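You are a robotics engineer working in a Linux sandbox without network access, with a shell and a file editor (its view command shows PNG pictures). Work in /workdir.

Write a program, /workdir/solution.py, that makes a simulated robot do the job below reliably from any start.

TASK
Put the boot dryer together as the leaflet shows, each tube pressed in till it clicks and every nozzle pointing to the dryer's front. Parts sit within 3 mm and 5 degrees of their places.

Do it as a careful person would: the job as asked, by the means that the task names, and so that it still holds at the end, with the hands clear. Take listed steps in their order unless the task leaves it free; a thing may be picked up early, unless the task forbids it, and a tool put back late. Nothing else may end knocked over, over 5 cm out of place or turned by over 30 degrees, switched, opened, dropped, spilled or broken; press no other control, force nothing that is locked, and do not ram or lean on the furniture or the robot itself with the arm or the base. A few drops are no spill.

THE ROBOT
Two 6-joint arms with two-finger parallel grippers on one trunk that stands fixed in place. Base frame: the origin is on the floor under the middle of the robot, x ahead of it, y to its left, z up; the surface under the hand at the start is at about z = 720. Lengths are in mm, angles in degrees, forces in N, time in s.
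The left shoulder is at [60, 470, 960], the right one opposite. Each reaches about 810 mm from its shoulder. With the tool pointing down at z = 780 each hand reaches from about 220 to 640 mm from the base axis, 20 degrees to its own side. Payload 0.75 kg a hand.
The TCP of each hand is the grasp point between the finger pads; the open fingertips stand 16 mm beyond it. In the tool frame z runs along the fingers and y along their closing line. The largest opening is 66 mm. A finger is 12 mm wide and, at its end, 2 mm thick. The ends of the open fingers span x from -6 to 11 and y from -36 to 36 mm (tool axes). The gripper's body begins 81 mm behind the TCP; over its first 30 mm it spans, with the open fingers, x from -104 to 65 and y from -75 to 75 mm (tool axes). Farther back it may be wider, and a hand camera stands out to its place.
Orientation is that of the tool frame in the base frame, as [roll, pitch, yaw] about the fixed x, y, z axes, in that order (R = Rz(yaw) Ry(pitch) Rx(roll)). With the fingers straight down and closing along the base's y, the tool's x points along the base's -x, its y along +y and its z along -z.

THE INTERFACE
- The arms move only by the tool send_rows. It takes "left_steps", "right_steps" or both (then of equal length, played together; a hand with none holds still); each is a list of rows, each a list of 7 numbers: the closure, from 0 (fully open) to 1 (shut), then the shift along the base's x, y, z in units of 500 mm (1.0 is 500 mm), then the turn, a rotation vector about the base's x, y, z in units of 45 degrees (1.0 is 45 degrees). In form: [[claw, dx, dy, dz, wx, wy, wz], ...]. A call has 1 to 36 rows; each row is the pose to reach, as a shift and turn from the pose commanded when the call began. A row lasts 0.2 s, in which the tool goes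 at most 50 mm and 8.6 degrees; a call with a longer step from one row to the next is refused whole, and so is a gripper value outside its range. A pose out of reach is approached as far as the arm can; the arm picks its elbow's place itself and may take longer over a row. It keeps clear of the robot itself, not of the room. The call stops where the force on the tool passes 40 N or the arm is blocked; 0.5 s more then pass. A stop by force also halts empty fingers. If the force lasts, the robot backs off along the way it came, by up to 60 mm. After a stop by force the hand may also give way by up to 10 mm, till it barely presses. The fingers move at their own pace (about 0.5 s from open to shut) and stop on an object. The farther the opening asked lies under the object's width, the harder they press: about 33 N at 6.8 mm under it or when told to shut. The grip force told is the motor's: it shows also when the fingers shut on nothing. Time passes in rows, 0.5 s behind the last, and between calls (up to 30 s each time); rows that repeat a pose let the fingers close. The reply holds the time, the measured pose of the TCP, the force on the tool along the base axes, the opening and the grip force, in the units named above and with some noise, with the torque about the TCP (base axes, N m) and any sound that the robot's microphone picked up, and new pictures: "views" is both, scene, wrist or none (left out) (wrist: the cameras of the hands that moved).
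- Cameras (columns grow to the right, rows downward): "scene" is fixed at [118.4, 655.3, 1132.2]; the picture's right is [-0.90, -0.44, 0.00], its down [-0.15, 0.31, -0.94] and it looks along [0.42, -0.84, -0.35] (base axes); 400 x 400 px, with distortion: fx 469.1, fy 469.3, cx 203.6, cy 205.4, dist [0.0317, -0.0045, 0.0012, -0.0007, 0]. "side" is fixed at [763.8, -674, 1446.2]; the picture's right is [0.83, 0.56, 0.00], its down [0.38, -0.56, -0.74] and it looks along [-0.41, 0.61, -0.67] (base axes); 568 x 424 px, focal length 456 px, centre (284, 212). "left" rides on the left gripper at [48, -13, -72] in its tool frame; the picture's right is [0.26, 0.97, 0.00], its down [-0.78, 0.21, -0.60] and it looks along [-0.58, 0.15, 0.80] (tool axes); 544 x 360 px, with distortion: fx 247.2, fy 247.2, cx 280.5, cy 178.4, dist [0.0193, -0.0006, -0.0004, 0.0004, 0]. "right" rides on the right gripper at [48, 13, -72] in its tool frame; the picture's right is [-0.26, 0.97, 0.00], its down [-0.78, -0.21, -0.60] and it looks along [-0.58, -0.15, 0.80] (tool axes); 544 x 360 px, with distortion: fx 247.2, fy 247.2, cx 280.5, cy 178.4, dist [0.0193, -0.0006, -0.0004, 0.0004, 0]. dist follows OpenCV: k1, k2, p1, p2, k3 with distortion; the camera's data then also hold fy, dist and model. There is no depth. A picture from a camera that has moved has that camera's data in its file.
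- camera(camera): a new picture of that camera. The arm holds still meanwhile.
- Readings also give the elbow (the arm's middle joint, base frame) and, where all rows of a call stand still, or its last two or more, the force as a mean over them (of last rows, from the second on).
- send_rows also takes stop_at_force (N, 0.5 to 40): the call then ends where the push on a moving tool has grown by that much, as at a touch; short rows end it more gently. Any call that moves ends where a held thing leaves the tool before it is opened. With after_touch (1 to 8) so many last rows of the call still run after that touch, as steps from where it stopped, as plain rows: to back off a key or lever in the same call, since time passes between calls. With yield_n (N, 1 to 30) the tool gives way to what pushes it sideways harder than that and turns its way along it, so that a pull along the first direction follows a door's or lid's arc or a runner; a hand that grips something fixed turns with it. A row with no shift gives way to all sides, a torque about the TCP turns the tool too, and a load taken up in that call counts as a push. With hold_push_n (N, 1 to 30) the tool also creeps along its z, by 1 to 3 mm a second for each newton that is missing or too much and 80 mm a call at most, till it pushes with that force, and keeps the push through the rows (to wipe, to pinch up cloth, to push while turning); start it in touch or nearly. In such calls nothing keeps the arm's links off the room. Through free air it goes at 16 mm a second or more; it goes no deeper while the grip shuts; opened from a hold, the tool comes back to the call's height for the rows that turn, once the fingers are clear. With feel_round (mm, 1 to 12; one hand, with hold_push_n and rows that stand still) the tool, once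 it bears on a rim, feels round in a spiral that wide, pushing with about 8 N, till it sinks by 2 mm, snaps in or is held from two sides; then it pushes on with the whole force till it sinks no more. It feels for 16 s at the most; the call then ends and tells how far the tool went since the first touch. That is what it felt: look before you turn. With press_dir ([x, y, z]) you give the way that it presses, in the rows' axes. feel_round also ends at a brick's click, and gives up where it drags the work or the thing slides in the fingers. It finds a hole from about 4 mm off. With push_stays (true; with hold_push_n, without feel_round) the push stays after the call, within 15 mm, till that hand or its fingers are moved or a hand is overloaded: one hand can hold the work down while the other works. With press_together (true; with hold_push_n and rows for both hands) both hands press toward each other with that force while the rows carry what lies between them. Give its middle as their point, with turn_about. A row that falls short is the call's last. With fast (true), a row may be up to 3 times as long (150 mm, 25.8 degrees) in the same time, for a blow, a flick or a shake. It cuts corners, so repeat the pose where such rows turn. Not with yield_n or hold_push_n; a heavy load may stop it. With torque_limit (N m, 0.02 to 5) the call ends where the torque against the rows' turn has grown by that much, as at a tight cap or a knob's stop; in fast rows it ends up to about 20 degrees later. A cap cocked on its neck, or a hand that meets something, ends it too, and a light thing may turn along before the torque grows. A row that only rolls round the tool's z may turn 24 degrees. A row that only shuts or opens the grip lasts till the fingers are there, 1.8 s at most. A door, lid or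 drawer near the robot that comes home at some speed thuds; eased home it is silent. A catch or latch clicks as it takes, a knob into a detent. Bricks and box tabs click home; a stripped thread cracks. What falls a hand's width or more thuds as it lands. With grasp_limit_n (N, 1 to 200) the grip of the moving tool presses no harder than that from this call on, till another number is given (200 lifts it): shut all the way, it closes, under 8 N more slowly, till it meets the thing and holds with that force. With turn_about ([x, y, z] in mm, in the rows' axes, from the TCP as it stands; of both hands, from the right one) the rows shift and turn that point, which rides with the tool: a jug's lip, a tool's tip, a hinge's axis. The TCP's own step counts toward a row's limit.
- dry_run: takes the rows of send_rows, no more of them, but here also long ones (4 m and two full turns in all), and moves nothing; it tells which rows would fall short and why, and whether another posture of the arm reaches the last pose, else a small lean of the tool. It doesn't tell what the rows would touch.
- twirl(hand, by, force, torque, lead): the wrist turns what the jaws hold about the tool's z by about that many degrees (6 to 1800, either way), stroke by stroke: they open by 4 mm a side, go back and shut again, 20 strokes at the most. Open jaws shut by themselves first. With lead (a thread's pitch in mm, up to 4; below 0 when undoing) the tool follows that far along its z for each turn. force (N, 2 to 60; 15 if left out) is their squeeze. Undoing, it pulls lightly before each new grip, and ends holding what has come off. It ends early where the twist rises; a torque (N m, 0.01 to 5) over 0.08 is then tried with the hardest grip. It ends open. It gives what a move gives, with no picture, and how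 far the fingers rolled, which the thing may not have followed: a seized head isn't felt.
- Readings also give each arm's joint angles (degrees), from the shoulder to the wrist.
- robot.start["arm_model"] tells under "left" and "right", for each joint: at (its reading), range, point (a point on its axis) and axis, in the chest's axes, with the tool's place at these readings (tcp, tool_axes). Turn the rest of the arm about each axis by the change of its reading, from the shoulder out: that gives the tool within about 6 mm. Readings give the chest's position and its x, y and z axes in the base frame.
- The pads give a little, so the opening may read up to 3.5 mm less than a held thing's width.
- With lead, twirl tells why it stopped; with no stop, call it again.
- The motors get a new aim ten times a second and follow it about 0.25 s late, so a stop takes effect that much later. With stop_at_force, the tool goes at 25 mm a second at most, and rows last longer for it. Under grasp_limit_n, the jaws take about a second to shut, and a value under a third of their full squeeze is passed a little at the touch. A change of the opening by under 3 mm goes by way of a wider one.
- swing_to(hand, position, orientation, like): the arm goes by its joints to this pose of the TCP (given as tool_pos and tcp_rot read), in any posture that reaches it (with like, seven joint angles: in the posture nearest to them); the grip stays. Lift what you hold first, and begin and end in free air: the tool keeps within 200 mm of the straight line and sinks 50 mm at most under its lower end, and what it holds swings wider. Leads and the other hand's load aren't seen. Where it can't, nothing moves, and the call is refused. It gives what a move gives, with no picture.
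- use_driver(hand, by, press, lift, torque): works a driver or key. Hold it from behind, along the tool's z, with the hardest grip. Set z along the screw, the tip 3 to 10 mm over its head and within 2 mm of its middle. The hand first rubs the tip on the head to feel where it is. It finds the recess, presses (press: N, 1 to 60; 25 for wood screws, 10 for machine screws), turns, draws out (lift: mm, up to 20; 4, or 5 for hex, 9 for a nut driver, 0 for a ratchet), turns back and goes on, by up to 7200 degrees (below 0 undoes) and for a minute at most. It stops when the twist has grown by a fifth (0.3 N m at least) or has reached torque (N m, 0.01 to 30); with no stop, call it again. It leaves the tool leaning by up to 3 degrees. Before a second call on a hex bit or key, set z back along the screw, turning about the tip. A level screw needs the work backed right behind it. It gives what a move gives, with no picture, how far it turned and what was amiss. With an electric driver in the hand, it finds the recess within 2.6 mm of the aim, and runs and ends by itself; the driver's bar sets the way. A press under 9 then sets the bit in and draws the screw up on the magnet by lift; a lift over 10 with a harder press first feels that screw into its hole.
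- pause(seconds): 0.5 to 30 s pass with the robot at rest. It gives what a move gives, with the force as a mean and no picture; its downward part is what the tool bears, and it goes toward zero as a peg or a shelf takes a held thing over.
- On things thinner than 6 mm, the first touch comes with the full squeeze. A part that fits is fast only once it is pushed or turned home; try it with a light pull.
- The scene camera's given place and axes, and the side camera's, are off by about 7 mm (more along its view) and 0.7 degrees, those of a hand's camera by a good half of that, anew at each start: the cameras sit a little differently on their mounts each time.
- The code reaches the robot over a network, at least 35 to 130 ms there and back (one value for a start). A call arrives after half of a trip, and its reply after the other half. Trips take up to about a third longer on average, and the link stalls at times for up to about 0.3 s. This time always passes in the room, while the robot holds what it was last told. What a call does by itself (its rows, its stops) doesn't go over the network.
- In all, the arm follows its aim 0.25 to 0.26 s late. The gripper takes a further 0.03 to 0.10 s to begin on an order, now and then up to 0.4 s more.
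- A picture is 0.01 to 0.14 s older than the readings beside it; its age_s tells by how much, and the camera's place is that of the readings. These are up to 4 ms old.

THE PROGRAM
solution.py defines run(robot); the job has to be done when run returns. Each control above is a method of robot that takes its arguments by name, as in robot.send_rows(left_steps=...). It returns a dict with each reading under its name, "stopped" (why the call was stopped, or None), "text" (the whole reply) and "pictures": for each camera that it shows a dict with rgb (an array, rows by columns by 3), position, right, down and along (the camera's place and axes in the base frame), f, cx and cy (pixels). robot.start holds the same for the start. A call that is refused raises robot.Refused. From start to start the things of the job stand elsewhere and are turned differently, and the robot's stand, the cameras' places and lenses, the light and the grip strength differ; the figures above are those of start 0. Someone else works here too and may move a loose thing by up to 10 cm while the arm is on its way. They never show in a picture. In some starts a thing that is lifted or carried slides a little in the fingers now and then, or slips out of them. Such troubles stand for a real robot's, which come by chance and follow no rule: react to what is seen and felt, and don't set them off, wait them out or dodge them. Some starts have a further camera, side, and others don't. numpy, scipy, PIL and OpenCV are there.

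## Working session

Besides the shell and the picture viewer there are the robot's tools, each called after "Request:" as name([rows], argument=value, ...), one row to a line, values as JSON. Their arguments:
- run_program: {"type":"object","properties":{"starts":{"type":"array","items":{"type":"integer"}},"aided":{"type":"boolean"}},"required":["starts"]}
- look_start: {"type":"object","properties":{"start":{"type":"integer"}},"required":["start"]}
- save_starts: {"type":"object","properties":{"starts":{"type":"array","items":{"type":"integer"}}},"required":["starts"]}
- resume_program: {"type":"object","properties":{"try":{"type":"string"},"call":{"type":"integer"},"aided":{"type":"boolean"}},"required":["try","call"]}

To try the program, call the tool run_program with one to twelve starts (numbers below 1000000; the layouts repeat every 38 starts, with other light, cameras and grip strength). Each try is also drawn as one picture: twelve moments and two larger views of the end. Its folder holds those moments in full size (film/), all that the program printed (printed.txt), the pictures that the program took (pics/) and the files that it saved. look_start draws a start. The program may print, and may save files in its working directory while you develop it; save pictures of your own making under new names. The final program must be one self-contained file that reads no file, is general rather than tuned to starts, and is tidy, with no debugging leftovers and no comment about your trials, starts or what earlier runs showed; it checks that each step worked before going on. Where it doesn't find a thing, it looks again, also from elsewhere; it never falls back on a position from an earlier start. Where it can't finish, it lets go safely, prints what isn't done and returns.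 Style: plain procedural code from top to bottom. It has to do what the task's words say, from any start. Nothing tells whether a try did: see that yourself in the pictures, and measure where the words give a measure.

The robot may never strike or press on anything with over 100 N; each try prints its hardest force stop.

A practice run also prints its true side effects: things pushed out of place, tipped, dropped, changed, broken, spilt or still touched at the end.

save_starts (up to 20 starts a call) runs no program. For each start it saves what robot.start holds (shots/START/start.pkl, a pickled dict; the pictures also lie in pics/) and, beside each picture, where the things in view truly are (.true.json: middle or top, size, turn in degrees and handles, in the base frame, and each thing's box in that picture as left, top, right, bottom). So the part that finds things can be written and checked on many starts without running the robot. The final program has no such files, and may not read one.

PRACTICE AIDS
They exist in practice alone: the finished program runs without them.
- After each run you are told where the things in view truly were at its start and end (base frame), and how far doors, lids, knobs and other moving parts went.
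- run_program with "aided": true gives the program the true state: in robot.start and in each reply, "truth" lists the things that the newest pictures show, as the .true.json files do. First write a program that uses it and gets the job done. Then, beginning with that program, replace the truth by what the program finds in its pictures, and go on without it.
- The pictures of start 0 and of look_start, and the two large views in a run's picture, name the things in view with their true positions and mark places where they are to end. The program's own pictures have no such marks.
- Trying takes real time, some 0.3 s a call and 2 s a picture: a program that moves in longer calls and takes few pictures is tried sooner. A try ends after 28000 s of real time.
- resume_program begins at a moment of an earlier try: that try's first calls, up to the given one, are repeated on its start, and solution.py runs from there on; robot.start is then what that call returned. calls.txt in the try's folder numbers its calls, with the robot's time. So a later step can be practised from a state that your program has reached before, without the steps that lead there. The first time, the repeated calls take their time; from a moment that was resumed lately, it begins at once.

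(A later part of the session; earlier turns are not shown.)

View /workdir/runs/004_start4/film.png

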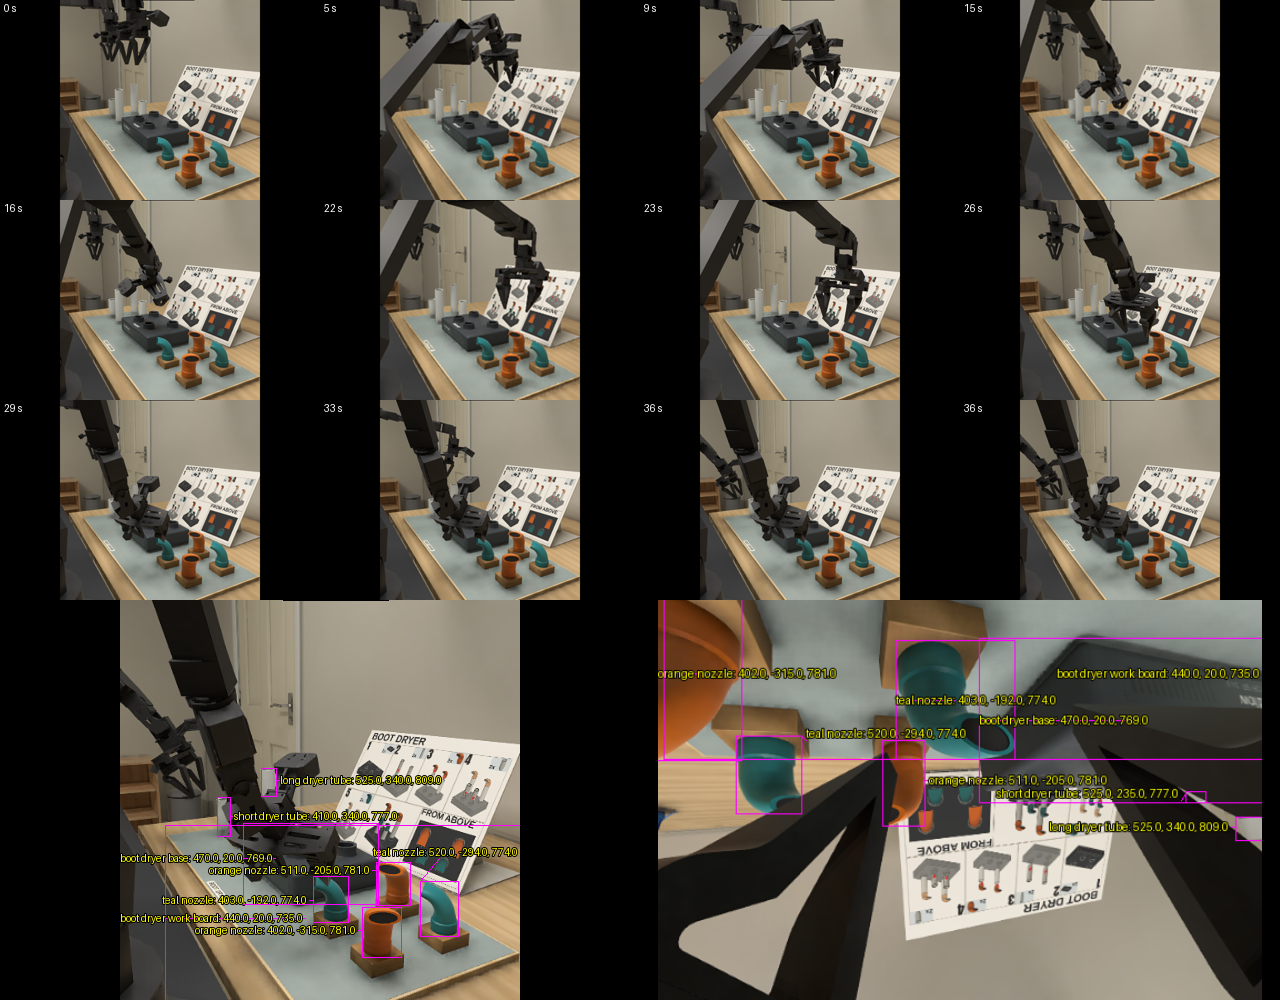

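```bash
cd /workdir; python3 - <<'E'
import pickle,cv2,numpy as np
L=pickle.load(open('runs/004_start4/log.pkl','rb'))
for i,r in enumerate(L):
    print(i+1,r['t'],[l for l in r['text'].split('\n') if 'reach' in l or 'short' in l or 'sound' in l])
im=cv2.imread('runs/004_start4/pics/008_right.png')[::-1,::-1]
cv2.imwrite('v/a.png',cv2.resize(im,None,fx=2.5,fy=2.5,interpolation=cv2.INTER_CUBIC))
ims=[cv2.imread(f'runs/004_start4/pics/{n}.png') for n in ['013_right','016_right','018_right','020_right','023_left','025_left']]
cv2.imwrite('v/b.png',np.vstack([np.hstack(ims[:3]),np.hstack(ims[3:])]))
E
```

```text
1 1.8 []
2 3.8 ['right hand out of reach, approached as far as the arm can: row 7 (row 7: the arm is stretched; short by 18.0 mm and 2.0 degrees)']
3 4.6 ['right hand out of reach, approached as far as the arm can: row 1 (row 1: the arm is stretched; short by 24.0 mm and 2.0 degrees)']
4 5.4 ['right hand out of reach, approached as far as the arm can: row 1 (row 1: the arm is stretched; short by 10.0 mm and 0.0 degrees)']
5 6.1 ['right hand out of reach, approached as far as the arm can: row 1 (row 1: the arm is stretched; short by 23.0 mm and 1.0 degrees)']
6 6.9 ['right hand out of reach, approached as far as the arm can: row 1 (row 1: the arm is stretched; short by 34.0 mm and 1.0 degrees)']
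7 7.7 ['right hand out of reach, approached as far as the arm can: row 1 (row 1: the arm is stretched; short by 34.0 mm and 1.0 degrees)']
8 8.7 ['right hand out of reach, approached as far as the arm can: row 1 (row 1: the arm is stretched; short by 24.0 mm and 6.0 degrees)']
9 9.4 ['right hand out of reach, approached as far as the arm can: row 1 (row 1: the arm is stretched; short by 25.0 mm and 6.0 degrees)']
10 15.0 []
11 16.2 []
12 21.8 []
13 23.0 []
14 25.0 []
15 26.2 []
16 28.3 []
17 29.4 []
18 31.5 []
19 32.7 []
20 34.9 []
21 36.1 []
```

View /workdir/v/a.png

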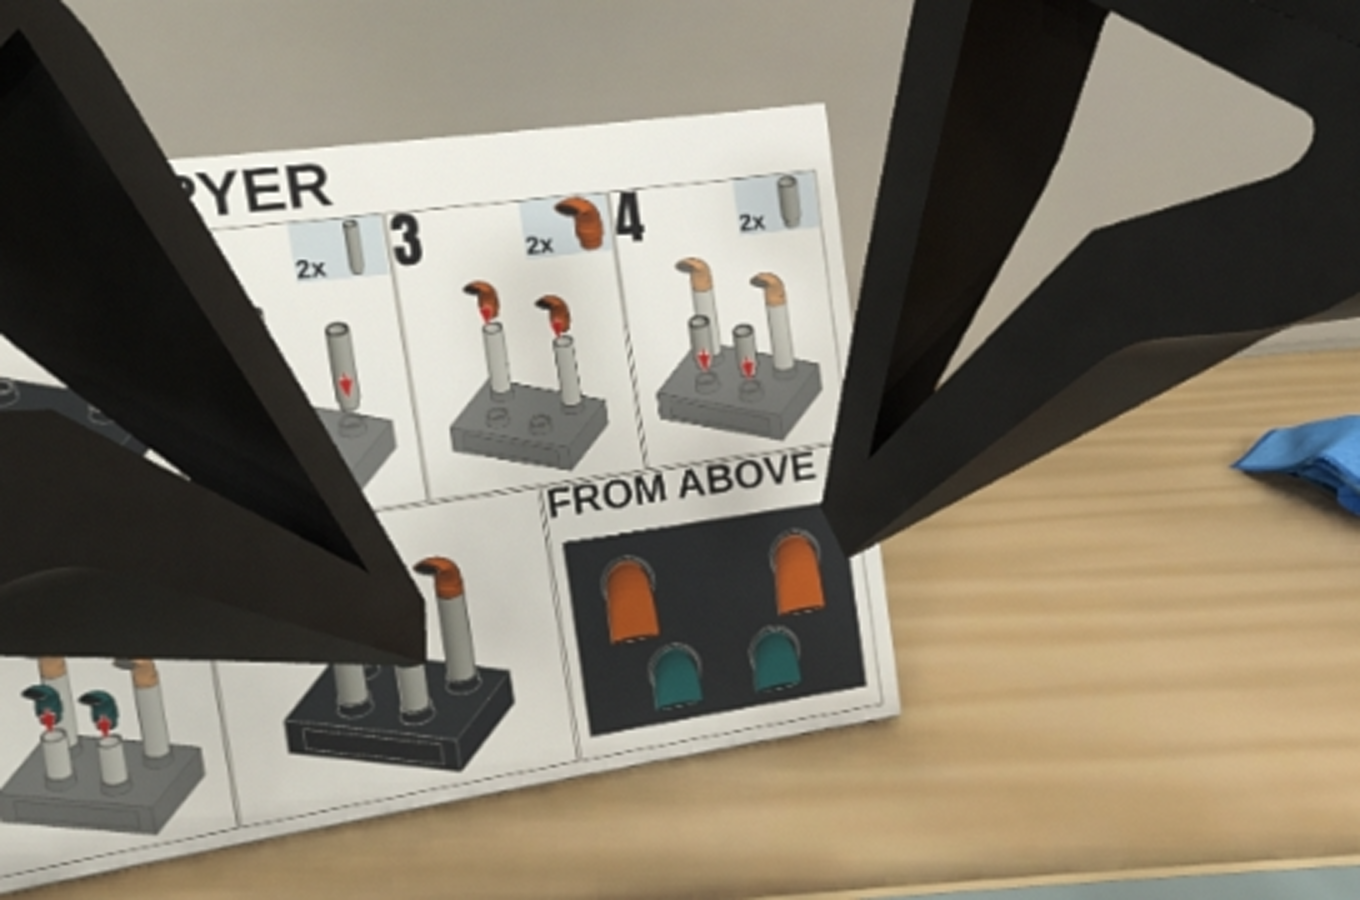

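View /workdir/v/b.png

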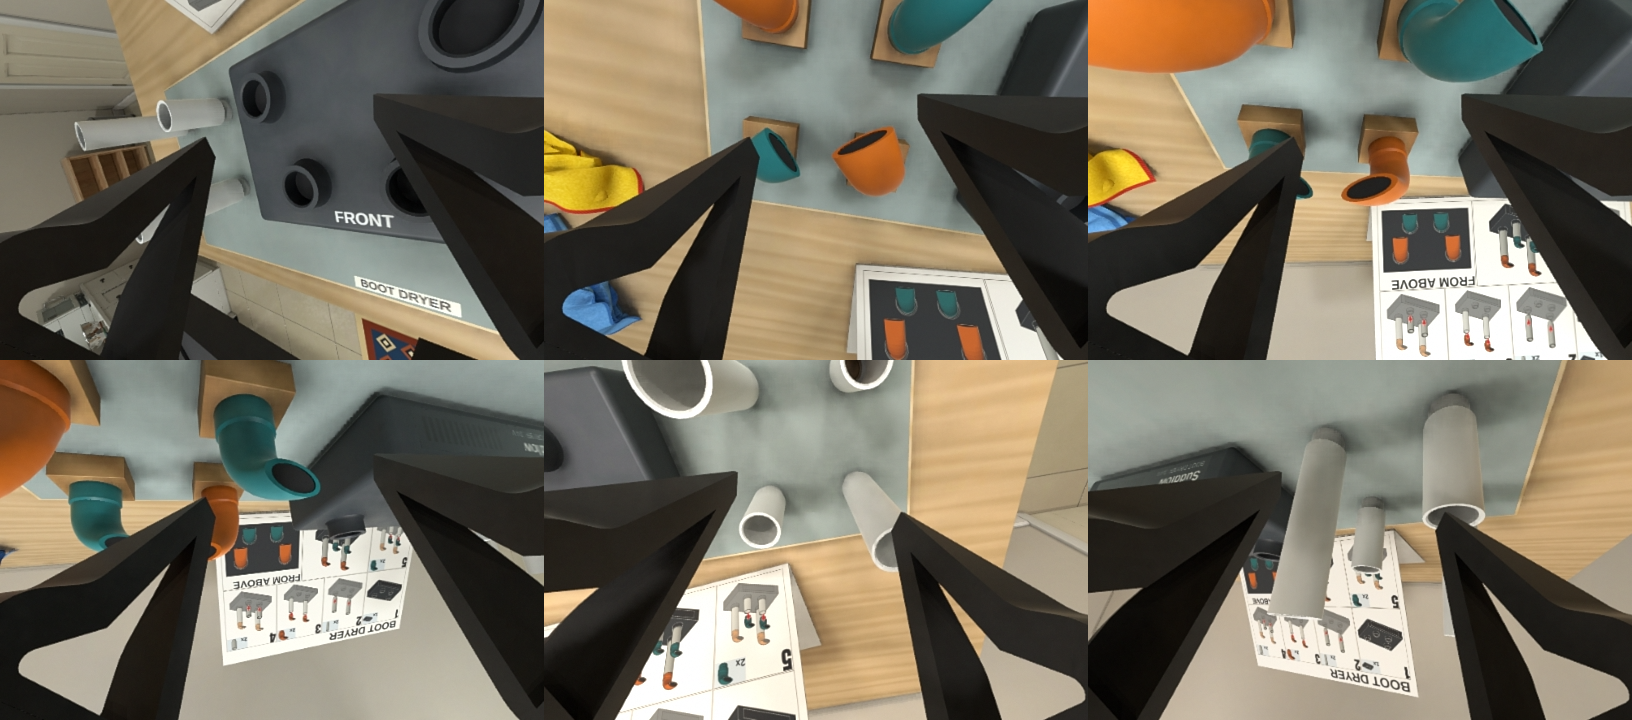

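```bash
cd /workdir; mkdir -p dev; cat > dev/kin.py <<'E'
import numpy as np, pickle
from scipy.spatial.transform import Rotation as Rot
L1,L2,L3,BEND=305.9,300.0,200.0,np.degrees(np.arctan2(60,300))
SIDE={'left':-1,'right':1}
def rx(a): a=np.radians(a);c,s=np.cos(a),np.sin(a);return np.array([[1,0,0],[0,c,-s],[0,s,c]])
def ry(a): a=np.radians(a);c,s=np.cos(a),np.sin(a);return np.array([[c,0,s],[0,1,0],[-s,0,c]])
def rz(a): a=np.radians(a);c,s=np.cos(a),np.sin(a);return np.array([[c,-s,0],[s,c,0],[0,0,1]])
def rv(R): return Rot.from_matrix(R).as_rotvec(degrees=True)
def ex(w): return Rot.from_rotvec(w,degrees=True).as_matrix()
def shoulder(h): return np.array([60.,-470*SIDE[h],960])
def fk(h,q):
    s=SIDE[h]; A=rz(s*q[0]); F=A@ry(q[1]+q[2]); R=F@rz(s*q[3])@ry(q[4])@rz(s*q[5])
    return shoulder(h)+L1*(A@ry(q[1]+BEND))[:,2]+L2*F[:,2]+L3*R[:,2],R
def ik(h,p,R,like=None):
    s=SIDE[h]; w=np.array(p)-L3*R[:,2]-shoulder(h); d=np.linalg.norm(w)
    if d>L1+L2-1: return None
    az=np.degrees(np.arctan2(w[1],w[0])); el=np.degrees(np.arctan2(np.hypot(w[0],w[1]),w[2]))
    a=np.degrees(np.arccos((L1*L1+d*d-L2*L2)/(2*L1*d))); b=np.degrees(np.arccos((L2*L2+d*d-L1*L1)/(2*L2*d)))
    q2=el-a-BEND; M=(rz(az)@ry(el+b)).T@R
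    q5=np.degrees(np.arctan2(M[1,2],M[0,2]));q6=np.degrees(np.arccos(np.clip(M[2,2],-1,1)));q7=np.degrees(np.arctan2(M[2,1],-M[2,0]))
    wr=lambda x:(x+180)%360-180
    c=[np.array([s*az,q2,el+b-q2,s*q5,q6,s*q7]),np.array([s*az,q2,el+b-q2,s*wr(q5+180),-q6,s*wr(q7+180)])]
    if like is None: like=np.zeros(6)
    return min(c,key=lambda x:np.abs(x-like)[3:].sum())
def joints(r,h): return np.delete(np.array(r[h+'_joint angles'],float),2)
def pose(r,h): return np.array(r[h+'_tool_pos'],float), Rot.from_euler('xyz',r[h+'_tcp_rot'],degrees=True).as_matrix()
def ori(az,tilt,roll=0): return rz(az)@ry(180-tilt)@rz(roll)
def radial(h,p): d=np.array(p)-shoulder(h); return np.degrees(np.arctan2(d[1],d[0]))
class Bot:
    def __init__(s,robot):
        s.robot=robot; s.r=robot.start; s.cmd={h:pose(s.r,h) for h in SIDE}; s.claw={h:0. for h in SIDE}; s.log=[dict(r=s.r,cmd=dict(s.cmd),tag='start')]
    def pose(s,h): return pose(s.r,h)
    def note(s,r,tag,h=None):
        if 't' in r: s.r=r
        else: r={**s.r,**r}
        s.log.append(dict(r=r,cmd=dict(s.cmd),tag=tag,h=h)); return r
    def rows(s,h,poses,claw=None,views='none',tag='',**kw):
        if claw is not None: s.claw[h]=claw
        p0,R0=s.cmd[h]
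        rows=[[s.claw[h],*((np.array(p)-p0)/500),*(rv(R@R0.T)/45)] for p,R in poses]
        r=s.robot.send_rows(**{h+'_steps':rows},views=views,**kw)
        s.cmd[h]=(np.array(poses[-1][0],float),poses[-1][1])
        if r['stopped'] or 'out of reach' in r['text'] or 'hold_push_n' in kw: s.cmd[h]=pose(r,h)
        s.note(r,tag,h)
        p1,R1=s.pose(h); p,R=poses[-1]
        extra=[l for l in r['text'].split('\n') if not l.startswith(('left_','right_','chest','t:')) and 'joints allow' not in l]
        print(len(s.log)-1,tag,h,'t',r['t'],np.round(p1,1),'err',np.round(p1-p,1),np.round(rv(R1@R.T),1),'F',r[h+'_force'],'w',r[h+'_grip_width'],r[h+'_gripper_force'],'q',joints(r,h),r['stopped'] or '',extra or '')
        return r
    def move(s,h,p,R=None,hold=1,step=35,turn=7,**kw):
        p0,R0=s.cmd[h]
        if R is None: R=R0
        d=np.array(p)-p0; w=rv(R@R0.T)
        n=int(max(1,np.ceil(np.linalg.norm(d)/step),np.ceil(np.linalg.norm(w)/turn)))
        return s.rows(h,[(p0+d*min(1,(i+1)/n),ex(w*min(1,(i+1)/n))@R0) for i in range(n+hold)],**kw)
    def shift(s,h,d,**kw): return s.move(h,s.cmd[h][0]+np.array(d),**kw)
    def pic(s,c,tag=''): return s.note(s.robot.camera(camera=c),tag,c)
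    def save(s): pickle.dump(s.log,open('log.pkl','wb'))
E
python3 - <<'E'
import sys;sys.path.insert(0,'/workdir/dev')
from kin import *
L=pickle.load(open('/workdir/runs/004_start4/log.pkl','rb'))
for r in L[::3]:
  for h in SIDE:
    p,R=pose(r,h);q=joints(r,h);p2,R2=fk(h,q)
    print(h,np.round(p2-p,1),np.round(rv(R2@R.T),2),np.round(ik(h,p,R,q)-q,1))
E
cat > solution.py <<'E'
import sys;sys.path.insert(0,'/workdir/dev')
from kin import *
def run(robot):
    B=Bot(robot); rng=np.random.default_rng(1)
    b=[t for t in robot.start['truth'] if t['name']=='boot dryer base'][0]['centre']; bx,by=b[:2]
    B.move('left',(300,330,1030),ori(-20,0))
    h='right'
    for d,tilt,daz,roll in [((0,-230,950),-20,0,0),((-30,-230,900),-10,0,40),((20,-250,900),-10,0,-60),((30,-280,900),-10,0,-120),((30,-300,900),0,0,-150),((-30,-330,900),0,0,-40),((-60,-380,900),-10,0,60),((-20,-280,900),-10,0,120),
          ((-60,-120,920),10,0,40),((-60,-60,900),15,0,0),((-30,0,880),30,0,0),((-30,-30,870),40,0,0),((-20,-30,950),30,0,0),((-60,-100,1000),0,0,45)]:
        p=np.array([bx,by,0])+d; B.move(h,p,ori(radial(h,p)+daz,tilt,roll),views='wrist')
    # friction data
    p0=np.array([bx,by-100,950.]);R0=ori(radial(h,p0),40)
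    B.move(h,p0,R0)
    for i in range(40):
        sc=[2,5,10,25][i%4]
        B.move(h,p0+rng.normal(size=3)*sc,ex(rng.normal(size=3)*sc/5)@R0,tag='fr')
    B.move('right',(300,-330,1030),ori(20,0))
    h='left'
    for d,tilt,daz,roll in [((0,270,1000),-20,0,0),((-30,250,950),-10,0,-40),((-40,330,950),-10,0,30),((-60,100,950),10,0,-40),((-60,60,900),15,0,0),((-30,0,880),30,0,0),((-30,30,870),40,0,0),((20,50,900),45,0,0),((-60,100,1000),0,0,-45)]:
        p=np.array([bx,by,0])+d; B.move(h,p,ori(radial(h,p)+daz,tilt,roll),views='wrist')
    for c in (0.25,0.45,0.7,1): B.shift(h,(0,0,0),claw=c,hold=3,views='wrist')
    p0=np.array([bx,by+100,970.]);R0=ori(radial(h,p0),40)
    B.move(h,p0,R0)
    for i in range(40):
        sc=[2,5,10,25][i%4]
        B.move(h,p0+rng.normal(size=3)*sc,ex(rng.normal(size=3)*sc/5)@R0,tag='fr')
    B.save()
E
```

```text
left [ 0.4 -0.6 -0.3] [-0.11  0.06 -0.08] [ 0.  -0.1  0.1 -0.1  0.1  0.1]
right [-0.3  0.5 -0.2] [0.05 0.03 0.1 ] [-0.  -0.  -0.  -0.1  0.1  0.1]
left [ 0.4 -0.4 -0. ] [-0.02  0.01 -0.09] [-0.  -0.1  0.1 -0.   0.   0.1]Traceback (most recent call last):
  File "<stdin>", line 7, in <module>
TypeError: unsupported operand type(s) for -: 'NoneType' and 'float'
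```

Request:
run_program(starts=[4,9], aided=true)

```text
start 4: the program ran to its end; ended at 153 s after 111 calls; force stops 0; side effects: none; picture: runs/005_start4/film.png
truly, at the start (base frame, mm): orange nozzle middle [511.0, -205.0, 781.0], turned -55.0 degrees; orange nozzle middle [402.0, -315.0, 781.0], turned -30.0 degrees; teal nozzle middle [520.0, -294.0, 774.0], turned -140.0 degrees; teal nozzle middle [403.0, -192.0, 774.0], turned -115.0 degrees; long dryer tube middle [525.0, 340.0, 809.0], turned -90.0 degrees; long dryer tube middle [410.0, 235.0, 809.0], turned -90.0 degrees; short dryer tube middle [525.0, 235.0, 777.0], turned -90.0 degrees; short dryer tube middle [410.0, 340.0, 777.0], turned -90.0 degrees; boot dryer base middle [470.0, 20.0, 769.0], turned -90.0 degrees; boot dryer work board middle [440.0, 20.0, 735.0], turned -90.0 degrees
truly, at the end (base frame, mm): orange nozzle middle [511.0, -205.0, 781.0], turned -55.0 degrees; orange nozzle middle [402.0, -315.0, 781.0], turned -30.0 degrees; teal nozzle middle [520.0, -294.0, 774.0], turned -140.0 degrees; teal nozzle middle [403.0, -192.0, 774.0], turned -115.0 degrees; long dryer tube middle [525.0, 340.0, 809.0], turned -90.0 degrees; long dryer tube middle [410.0, 235.0, 809.0], turned -90.0 degrees; short dryer tube middle [525.0, 235.0, 777.0], turned -90.0 degrees; short dryer tube middle [410.0, 340.0, 777.0], turned -90.0 degrees; boot dryer base middle [470.0, 20.0, 769.0], turned -90.0 degrees; boot dryer work board middle [440.0, 20.0, 735.0], turned -90.0 degrees; leaflet middle [747.0, 35.0, 853.0], turned -84.0 degrees
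  -3.4]  
95 fr left t 136.0 [450.6 135.7 957.5] err [ -2.7   2.2 -15.4] [ 0.6  1.6 -0.7] F [2.1, -0.5, -5.6] w 0.0 15.3 q [ 43.9  13.6  98.9 -14.9  35.4  15.3]  
96 fr left t 137.2 [464.2 121.5 968.1] err [-4.   1.9 -1.7] [-0.1  0.8 -0.7] F [-7.5, 5.8, 0.3] w 0.0 16.0 q [40.4 14.  98.3  2.1 28.8 -2.5]  
97 fr left t 138.2 [471.4 126.3 970.2] err [-2.   2.4  0.8] [-0.2  0.6 -0.3] F [-3.0, -0.3, 1.7] w 0.0 16.0 q [38.8 14.  98.2  6.  28.  -7.8]  
98 fr left t 139.1 [471.6 123.4 963.9] err [-0.3  1.1  2.6] [-0.5  0.5 -0.4] F [3.0, -1.1, 3.9] w 0.0 15.5 q [40.3 14.4 99.4 -1.2 25.2 -1.7]  
99 fr left t 140.3 [459.5 170.6 921.7] err [ 1.4  0.9 -8.3] [-0.   1.  -0.6] F [9.2, -7.1, -3.0] w 0.0 15.1 q [ 35.6  13.6 106.3   7.2  26.6  -8.6]  
100 fr left t 141.5 [470.2 123.3 963.7] err [-2.2  5.3 -1.7] [-0.3  1.  -0.5] F [-8.3, 7.3, -1.6] w 0.0 15.8 q [39.8 14.7 98.4  2.3 27.4 -2.9]  
101 fr left t 142.5 [465.3 124.4 965.5] err [ 1.2 -0.9 -8.8] [ 0.6  1.1 -0.6] F [8.7, -6.9, -1.7] w 0.0 16.0 q [39.8 14.1 98.4  3.8 29.  -3.4]  
102 fr left t 143.5 [465.9 125.4 966. ] err [-2.7  4.8 -2. ] [-0.4  0.7 -0.1] F [-7.1, 6.6, -2.0] w 0.0 16.0 q [39.9 14.1 98.2  2.2 29.3 -3. ]  
103 fr left t 144.8 [491.9 105.7 973.4] err [-3.3  1.  -3.8] [-0.1  0.7 -0.7] F [-10.2, 6.4, -1.6] w 0.0 15.9 q [37.9 22.  82.3  9.1 43.7 -9.2]  
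104 fr left t 146.0 [474.5 120.  958.7] err [  1.   -0.4 -10.9] [ 0.3  1.6 -0.5] F [11.3, -7.7, -0.5] w 0.0 15.8 q [39.5 16.3 96.6  3.7 28.6 -3.7]  
105 fr left t 147.0 [466.  114.2 958. ] err [ 1.5 -0.2 -9.2] [ 0.2  1.2 -0.7] F [9.3, -8.1, -1.2] w 0.0 16.2 q [41.  15.9 97.2  1.3 28.4  0.9]  
106 fr left t 148.0 [475.9 123.6 962.7] err [-2.8  0.  -3. ] [-0.1  0.6 -0.5] F [-7.7, 7.5, -0.8] w 0.0 15.8 q [40.1 16.  96.  -1.8 29.9  5.2]  
107 fr left t 149.2 [489.8 112.6 970.5] err [-3.  -0.4 -0.5] [-0.1  0.7 -0.5] F [-2.8, 0.8, 3.1] w 0.0 15.8 q [39.1 16.8 96.   4.4 23.3 -6.2]  
108 fr left t 150.1 [474.4 122.9 962.9] err [ 4.  -0.8 -7.2] [ 0.   1.  -0.2] F [10.1, -9.0, -3.4] w 0.0 15.5 q [39.5 15.8 96.4  2.6 29.6 -2.8]  
109 fr left t 151.2 [475.4 124.  963.1] err [-2.6  0.4 -4.8] [ 0.5  1.4 -0.6] F [-3.5, 3.4, -0.5] w 0.0 15.7 q [39.2 15.8 96.3  3.2 29.6 -4.3]  
110 fr left t 152.2 [467.9 119.6 965. ] err [-0.1 -1.8 -9.3] [ 0.3  1.5 -0.5] F [9.6, -9.1, -0.3] w 0.0 16.0 q [ 38.8  14.7  98.2  10.7  27.7 -12.1]  
111 fr left t 153.2 [473.3 137.6 965.8] err [-3.2  2.  -8.3] [-0.   1.2 -0.2] F [-4.9, 2.9, -4.0] w 0.0 15.5 q [ 36.7  14.8  96.2  10.3  33.8 -13.6]

start 9: the program ran to its end; ended at 156 s after 111 calls; force stops 0; side effects: none; picture: runs/005_start9/film.png
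truly, at the start (base frame, mm): orange nozzle middle [461.0, -255.0, 781.0], turned -55.0 degrees; orange nozzle middle [352.0, -365.0, 781.0], turned -30.0 degrees; teal nozzle middle [470.0, -344.0, 774.0], turned -140.0 degrees; teal nozzle middle [353.0, -242.0, 774.0], turned -115.0 degrees; long dryer tube middle [475.0, 290.0, 809.0], turned -90.0 degrees; long dryer tube middle [360.0, 185.0, 809.0], turned -90.0 degrees; short dryer tube middle [475.0, 185.0, 777.0], turned -90.0 degrees; short dryer tube middle [360.0, 290.0, 777.0], turned -90.0 degrees; boot dryer base middle [420.0, -30.0, 769.0], turned -90.0 degrees; boot dryer work board middle [390.0, -30.0, 735.0], turned -90.0 degrees; leaflet middle [696.0, -99.0, 853.0], turned -94.0 degrees
truly, at the end (base frame, mm): orange nozzle middle [461.0, -255.0, 781.0], turned -55.0 degrees; orange nozzle middle [352.0, -365.0, 781.0], turned -30.0 degrees; teal nozzle middle [470.0, -344.0, 774.0], turned -140.0 degrees; teal nozzle middle [353.0, -242.0, 774.0], turned -115.0 degrees; long dryer tube middle [475.0, 290.0, 809.0], turned -90.0 degrees; long dryer tube middle [360.0, 185.0, 809.0], turned -90.0 degrees; short dryer tube middle [475.0, 185.0, 777.0], turned -90.0 degrees; short dryer tube middle [360.0, 290.0, 777.0], turned -90.0 degrees; boot dryer base middle [420.0, -30.0, 769.0], turned -90.0 degrees; boot dryer work board middle [390.0, -30.0, 735.0], turned -90.0 degrees; leaflet middle [696.0, -99.0, 853.0], turned -94.0 degrees
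5 fr left t 138.1 [401.8  85.3 958.8] err [ -1.5   1.8 -14.1] [ 0.7  1.8 -0.8] F [1.6, -0.8, -6.2] w 0.2 18.4 q [ 51.3  13.8  97.9 -12.8  36.8  13.8]  
96 fr left t 139.3 [414.7  70.2 969.1] err [-3.5  0.6 -0.7] [ 0.1  1.  -0.4] F [-4.1, 5.0, 0.8] w 0.2 18.5 q [48.1 14.1 97.7  1.8 29.4 -1.8]  
97 fr left t 140.3 [422.   72.2 971.7] err [-1.4 -1.7  2.3] [-0.2  0.5 -0.4] F [-0.3, -2.0, 3.9] w 0.2 18.9 q [46.7 14.1 97.8  5.6 28.2 -7.3]  
98 fr left t 141.4 [422.8  72.4 965.1] err [0.9 0.1 3.8] [-0.7  0.6 -0.6] F [-0.1, 1.4, 2.3] w 0.2 18.5 q [47.8 14.4 99.1 -0.8 25.7 -2.1]  
99 fr left t 142.6 [408.5 120.5 924.5] err [ 0.4  0.8 -5.5] [ 0.   1.3 -0.5] F [6.7, -8.0, -4.2] w 0.2 19.3 q [ 43.6  12.5 107.5   8.1  26.6  -8.3]  
100 fr left t 144.0 [419.2  69.6 964.2] err [-3.2  1.6 -1.2] [-0.1  0.7 -0.6] F [-7.0, 6.8, 0.6] w 0.2 18.6 q [47.9 14.8 98.1  1.2 27.5 -1.7]  
101 fr left t 145.0 [413.2  73.6 963. ] err [ -0.9  -1.7 -11.3] [ 0.6  1.3 -0.8] F [7.6, -9.3, -1.2] w 0.2 19.0 q [47.5 14.  99.1  4.5 28.4 -3.8]  
102 fr left t 146.0 [417.2  73.2 967. ] err [-1.4  2.6 -1. ] [-0.2  1.  -0.3] F [-6.2, 8.0, -1.6] w 0.2 19.0 q [47.5 14.4 97.5  2.8 30.  -3.4]  
103 fr left t 147.2 [442.9  55.6 975.7] err [-2.3  0.9 -1.5] [-0.3  0.6 -0.3] F [-8.1, 8.0, -2.3] w 0.2 18.7 q [ 44.7  21.5  83.1  10.7  42.9 -10.3]  
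104 fr left t 148.4 [422.8  71.3 957.5] err [ -0.7   0.9 -12.1] [ 0.8  1.8 -0.9] F [9.3, -8.6, -1.1] w 0.2 19.0 q [46.9 15.9 97.2  4.3 28.8 -4.6]  
105 fr left t 149.4 [414.   65.3 955.3] err [ -0.5   0.9 -11.9] [ 0.4  1.5 -0.7] F [8.3, -7.9, -0.7] w 0.2 19.1 q [48.5 15.8 97.9  1.8 27.9  0.7]  
106 fr left t 150.4 [426.8  75.7 959.1] err [-1.9  2.1 -6.6] [ 0.   1.  -0.6] F [-4.1, 5.0, -3.0] w 0.2 18.8 q [47.2 15.8 97.  -0.7 29.3  4.1]  
107 fr left t 151.6 [438.9  65.2 967.7] err [-3.9  2.2 -3.3] [ 0.2  1.3 -0.6] F [-7.5, 5.9, 1.3] w 0.2 18.6 q [46.2 16.3 96.9  4.8 23.6 -7.2]  
108 fr left t 152.6 [421.7  75.9 959.1] err [  1.3   2.2 -11. ] [ 0.2  1.2 -0.3] F [7.1, -6.3, -3.8] w 0.2 18.6 q [46.9 15.2 98.   3.3 28.8 -3.5]  
109 fr left t 153.7 [423.9  76.2 960.5] err [-4.1  2.6 -7.4] [ 0.5  1.4 -0.6] F [-3.5, 2.6, -0.7] w 0.2 18.7 q [46.6 15.2 97.9  4.  28.7 -5. ]  
110 fr left t 154.7 [416.   70.2 961.7] err [ -2.   -1.2 -12.6] [ 0.6  1.4 -1. ] F [8.7, -9.2, -1.0] w 0.2 19.4 q [ 46.5  14.6  99.2  11.   27.  -12.9]  
111 fr left t 155.7 [424.6  86.2 966.4] err [-1.9  0.6 -7.7] [ 0.1  1.3 -0.5] F [-4.1, 3.4, -3.1] w 0.2 18.3 q [ 44.1  14.6  96.5  11.4  33.8 -14.4]
```

```bash
cd /workdir; sed -i "s/        print(len(s.log)-1,tag,h,'t'/        say(len(s.log)-1,tag,h,'t'/" dev/kin.py; cat >> dev/kin.py <<'E'
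def say(*a):
    with open('dbg.txt','a') as f: print(*a,file=f)
E
python3 - <<'E'
import sys;sys.path.insert(0,'/workdir/dev')
from kin import *
import cv2
img=np.full((4*200,6*260,3),255,np.uint8);row=0
for run in ['005_start4','005_start9']:
  L=pickle.load(open(f'/workdir/runs/{run}/log.pkl','rb'))
  for h in SIDE:
    E=[];D=[]
    for a,b in zip(L,L[1:]):
        if b['tag']=='fr' and b['h']==h:
            qa=ik(h,*pose(a['r'],h),joints(a['r'],h));q=ik(h,*pose(b['r'],h),joints(b['r'],h));qc=ik(h,*b['cmd'][h],q)
            E.append(qc-q);D.append(q-qa)
    E=np.array(E);D=np.array(D)
    print(run,h,'pos',np.round([np.median(E[D[:,j]>0.3,j]) for j in range(6)],2),'neg',np.round([np.median(E[D[:,j]<-0.3,j]) for j in range(6)],2))
    for j in range(6):
        cv2.line(img,(j*260,row*200+100),(j*260+250,row*200+100),(200,200,200));cv2.line(img,(j*260+125,row*200),(j*260+125,row*200+195),(200,200,200))
        for d,e in zip(D[:,j],E[:,j]): cv2.circle(img,(int(j*260+125+np.clip(d,-6,6)*20),int(row*200+100-np.clip(e,-2,2)*48)),2,(0,0,0),-1)
    row+=1
cv2.imwrite('v/a.png',img)
L=pickle.load(open(f'/workdir/runs/005_start4/log.pkl','rb'))
ims=[];
for i,l in enumerate(L):
    if i and l['r']['pictures']:
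        im=l['r']['pictures'][l['h']]['rgb'][:,:,::-1].copy();cv2.putText(im,str(i),(5,30),0,1,(0,0,255),2);ims.append(cv2.resize(im,None,fx=.6,fy=.6,interpolation=cv2.INTER_AREA))
while len(ims)%5: ims.append(ims[0]*0)
cv2.imwrite('v/b.png',np.vstack([np.hstack(ims[i:i+5]) for i in range(0,len(ims),5)]))
E
```

```text
005_start4 left pos [ 0.5   0.31  0.21 -1.79  0.09  2.17] neg [ 0.28 -1.19 -1.01 -2.22 -0.44  1.79]
005_start4 right pos [ 0.47  0.51  0.   -2.41  0.21  2.92] neg [ 0.23 -1.18 -1.01 -2.72 -0.48  2.59]
005_start9 left pos [ 0.62  0.23  0.3  -2.22 -0.15  2.73] neg [ 0.33 -1.34 -0.47 -2.91 -0.74  2.24]
005_start9 right pos [ 0.54  0.41  0.12 -2.97  0.01  3.22] neg [ 0.26 -0.92 -0.88 -3.2  -0.47  3.1 ]
```

View /workdir/v/a.png

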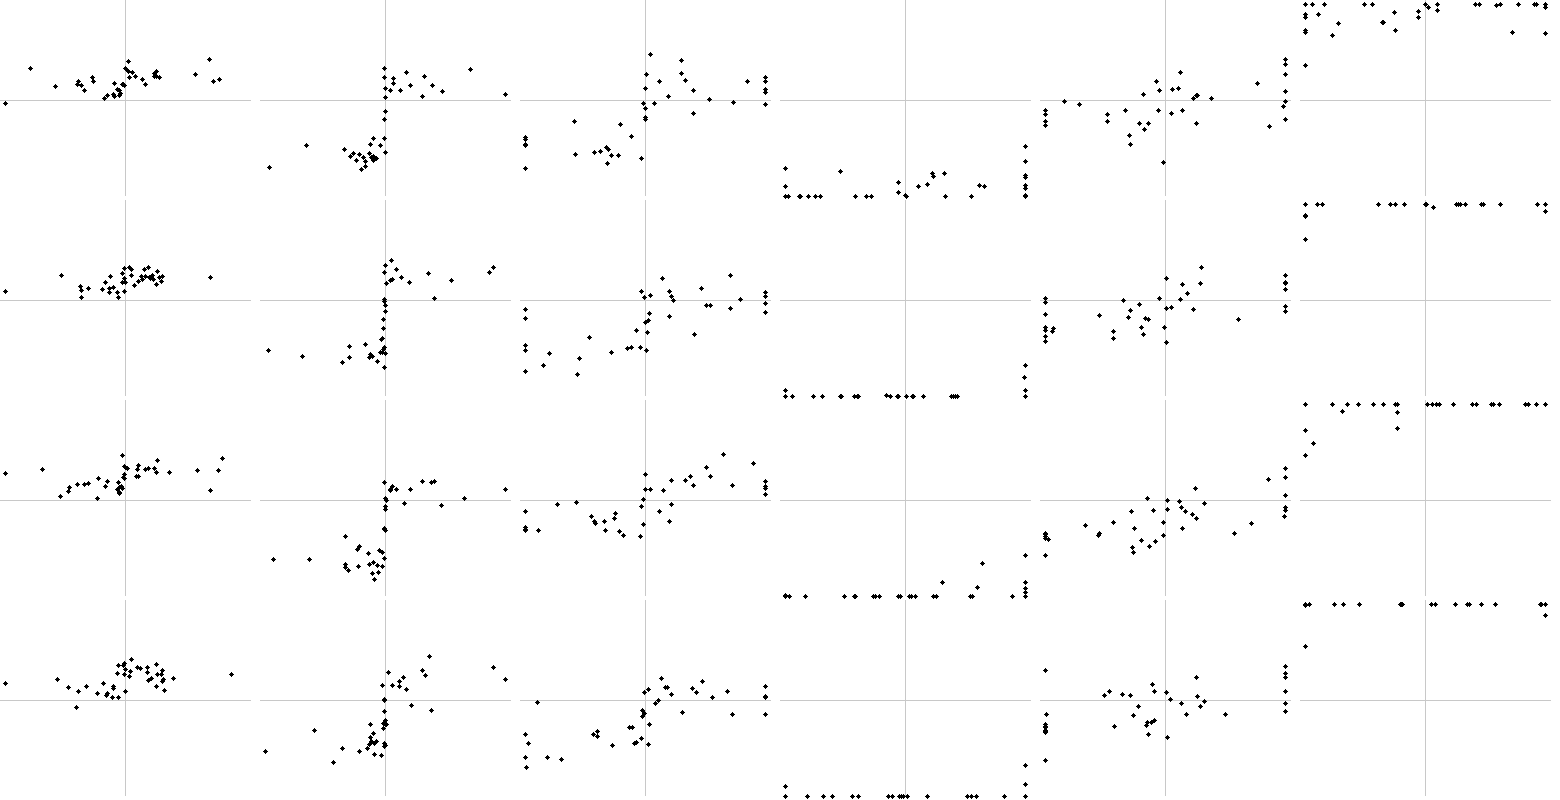

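View /workdir/v/b.png

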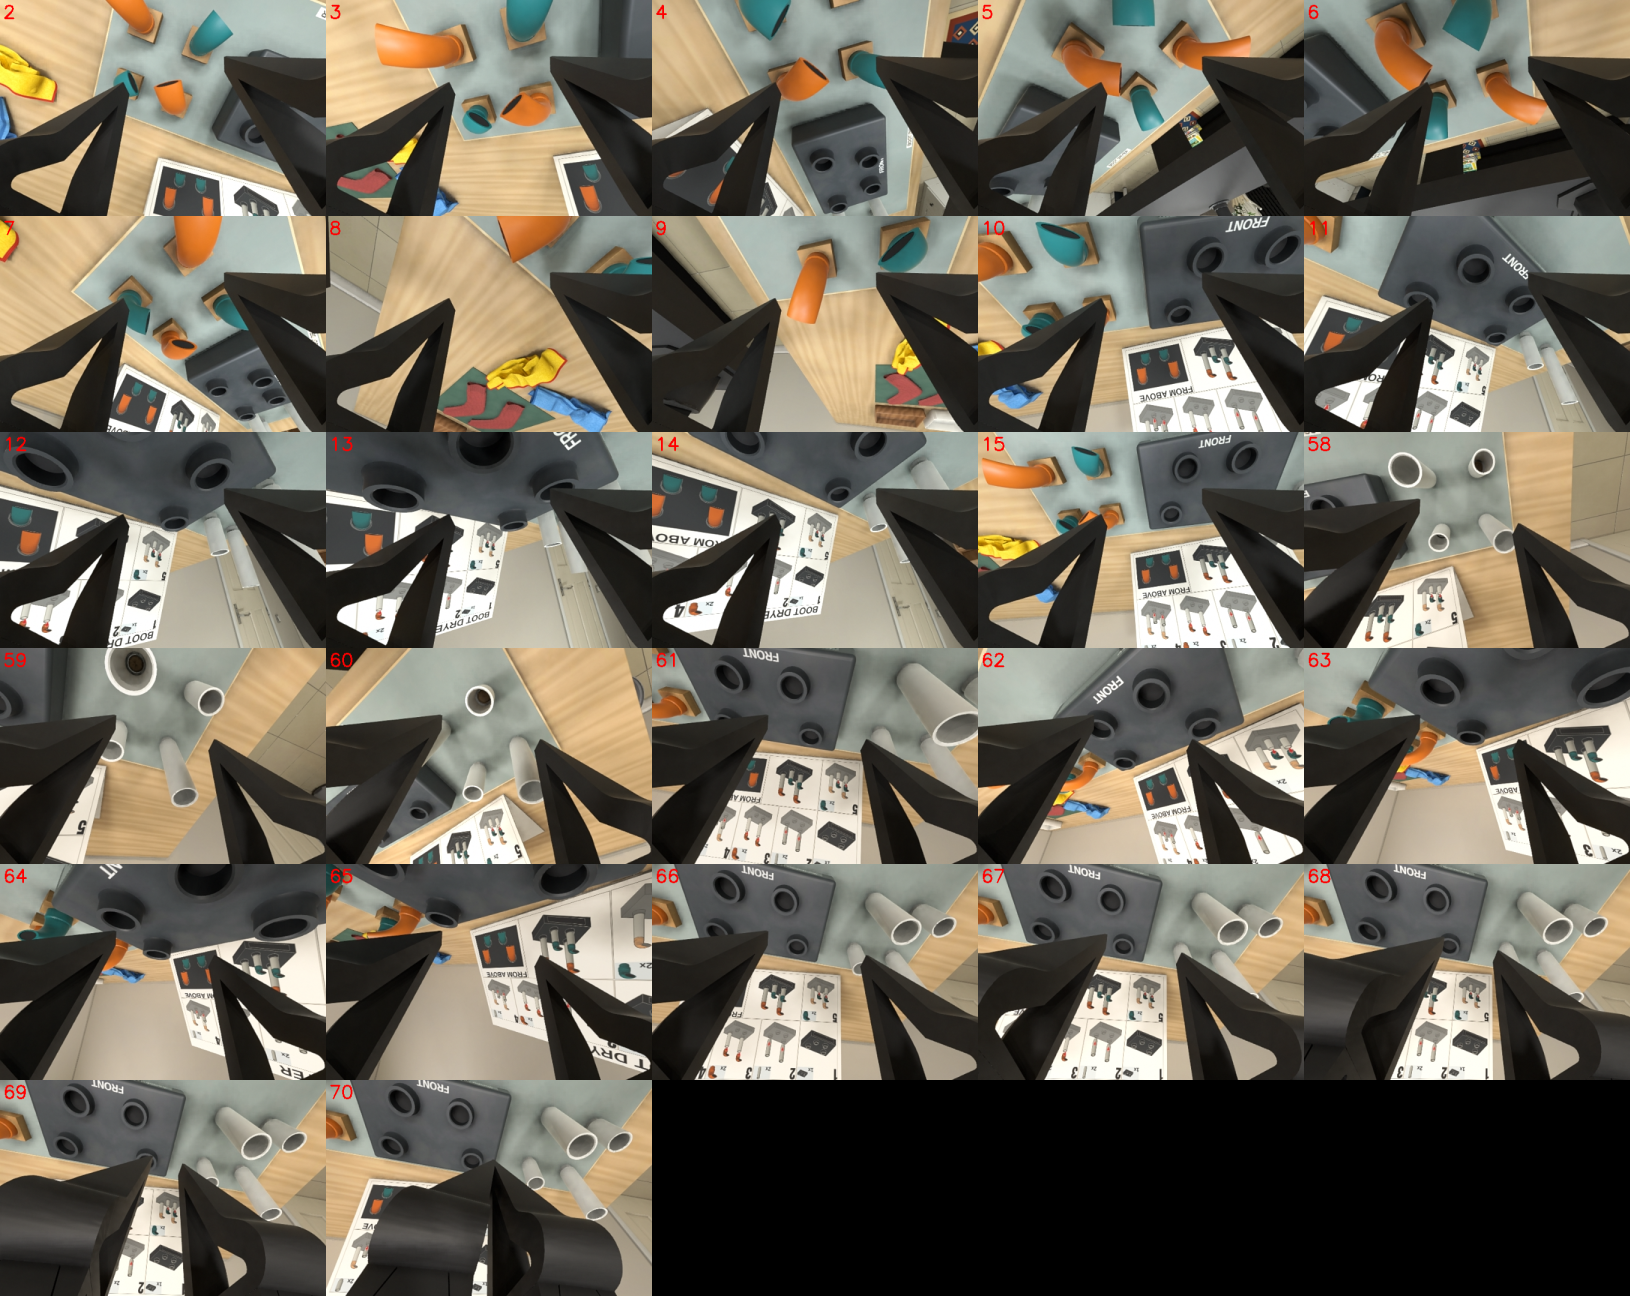

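```bash
cd /workdir; python3 - <<'E'
import sys;sys.path.insert(0,'/workdir/dev')
from kin import *
import cv2
d=pickle.load(open('shots/0/start.pkl','rb'))['pictures']['side']
def bp(d,u,v,z):
    r=d['along']+d['right']*(u-d['cx'])/d['f']+d['down']*(v-d['cy'])/d['f'];return d['position']+r*(z-d['position'][2])/r[2]
for u,v in [(322,210),(365,215),(298,236),(327,260)]: print(bp(d,u,v,807)-[470,-80,0])
for u,v,z in [(343,131,888),(372,139,823),(422,130,888),(398,177,823)]: print(bp(d,u,v,z)-[470,-80,0])
L=pickle.load(open(f'/workdir/runs/005_start4/log.pkl','rb'))
def crop(im,x,y,w,h,s): return cv2.resize(im[y:y+h,x:x+w,::-1],None,fx=s,fy=s,interpolation=cv2.INTER_CUBIC)
g=lambda i:L[i]['r']['pictures'][L[i]['h']]['rgb']
M=pickle.load(open('runs/004_start4/log.pkl','rb'))
a=crop(M[20]['pictures']['left']['rgb'],170,0,270,200,3)
b=crop(M[16]['pictures']['right']['rgb'],30,0,270+30,200,3)[:,:810]
c=np.clip(crop(M[10]['pictures']['right']['rgb'],230,0,270,200,3)*1.8,0,255).astype(np.uint8)
e=crop(g(5),90,0,270,200,3)
cv2.imwrite('v/a.png',np.vstack([np.hstack([a,b]),np.hstack([c,e])]))
E
```

```text
[-36.5656339   36.49039895 807.        ]
[ 44.86181378  72.94848897 807.        ]
[-36.8433725  -55.78253381 807.        ]
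[ 41.97162361 -78.33014645 807.        ]
[-90.80248597 212.61062446 888.        ]
[-59.02182009 314.49574438 823.        ]
[ 55.32258732 316.44637053 888.        ]
[ 55.66321796 209.08662234 823.        ]
```

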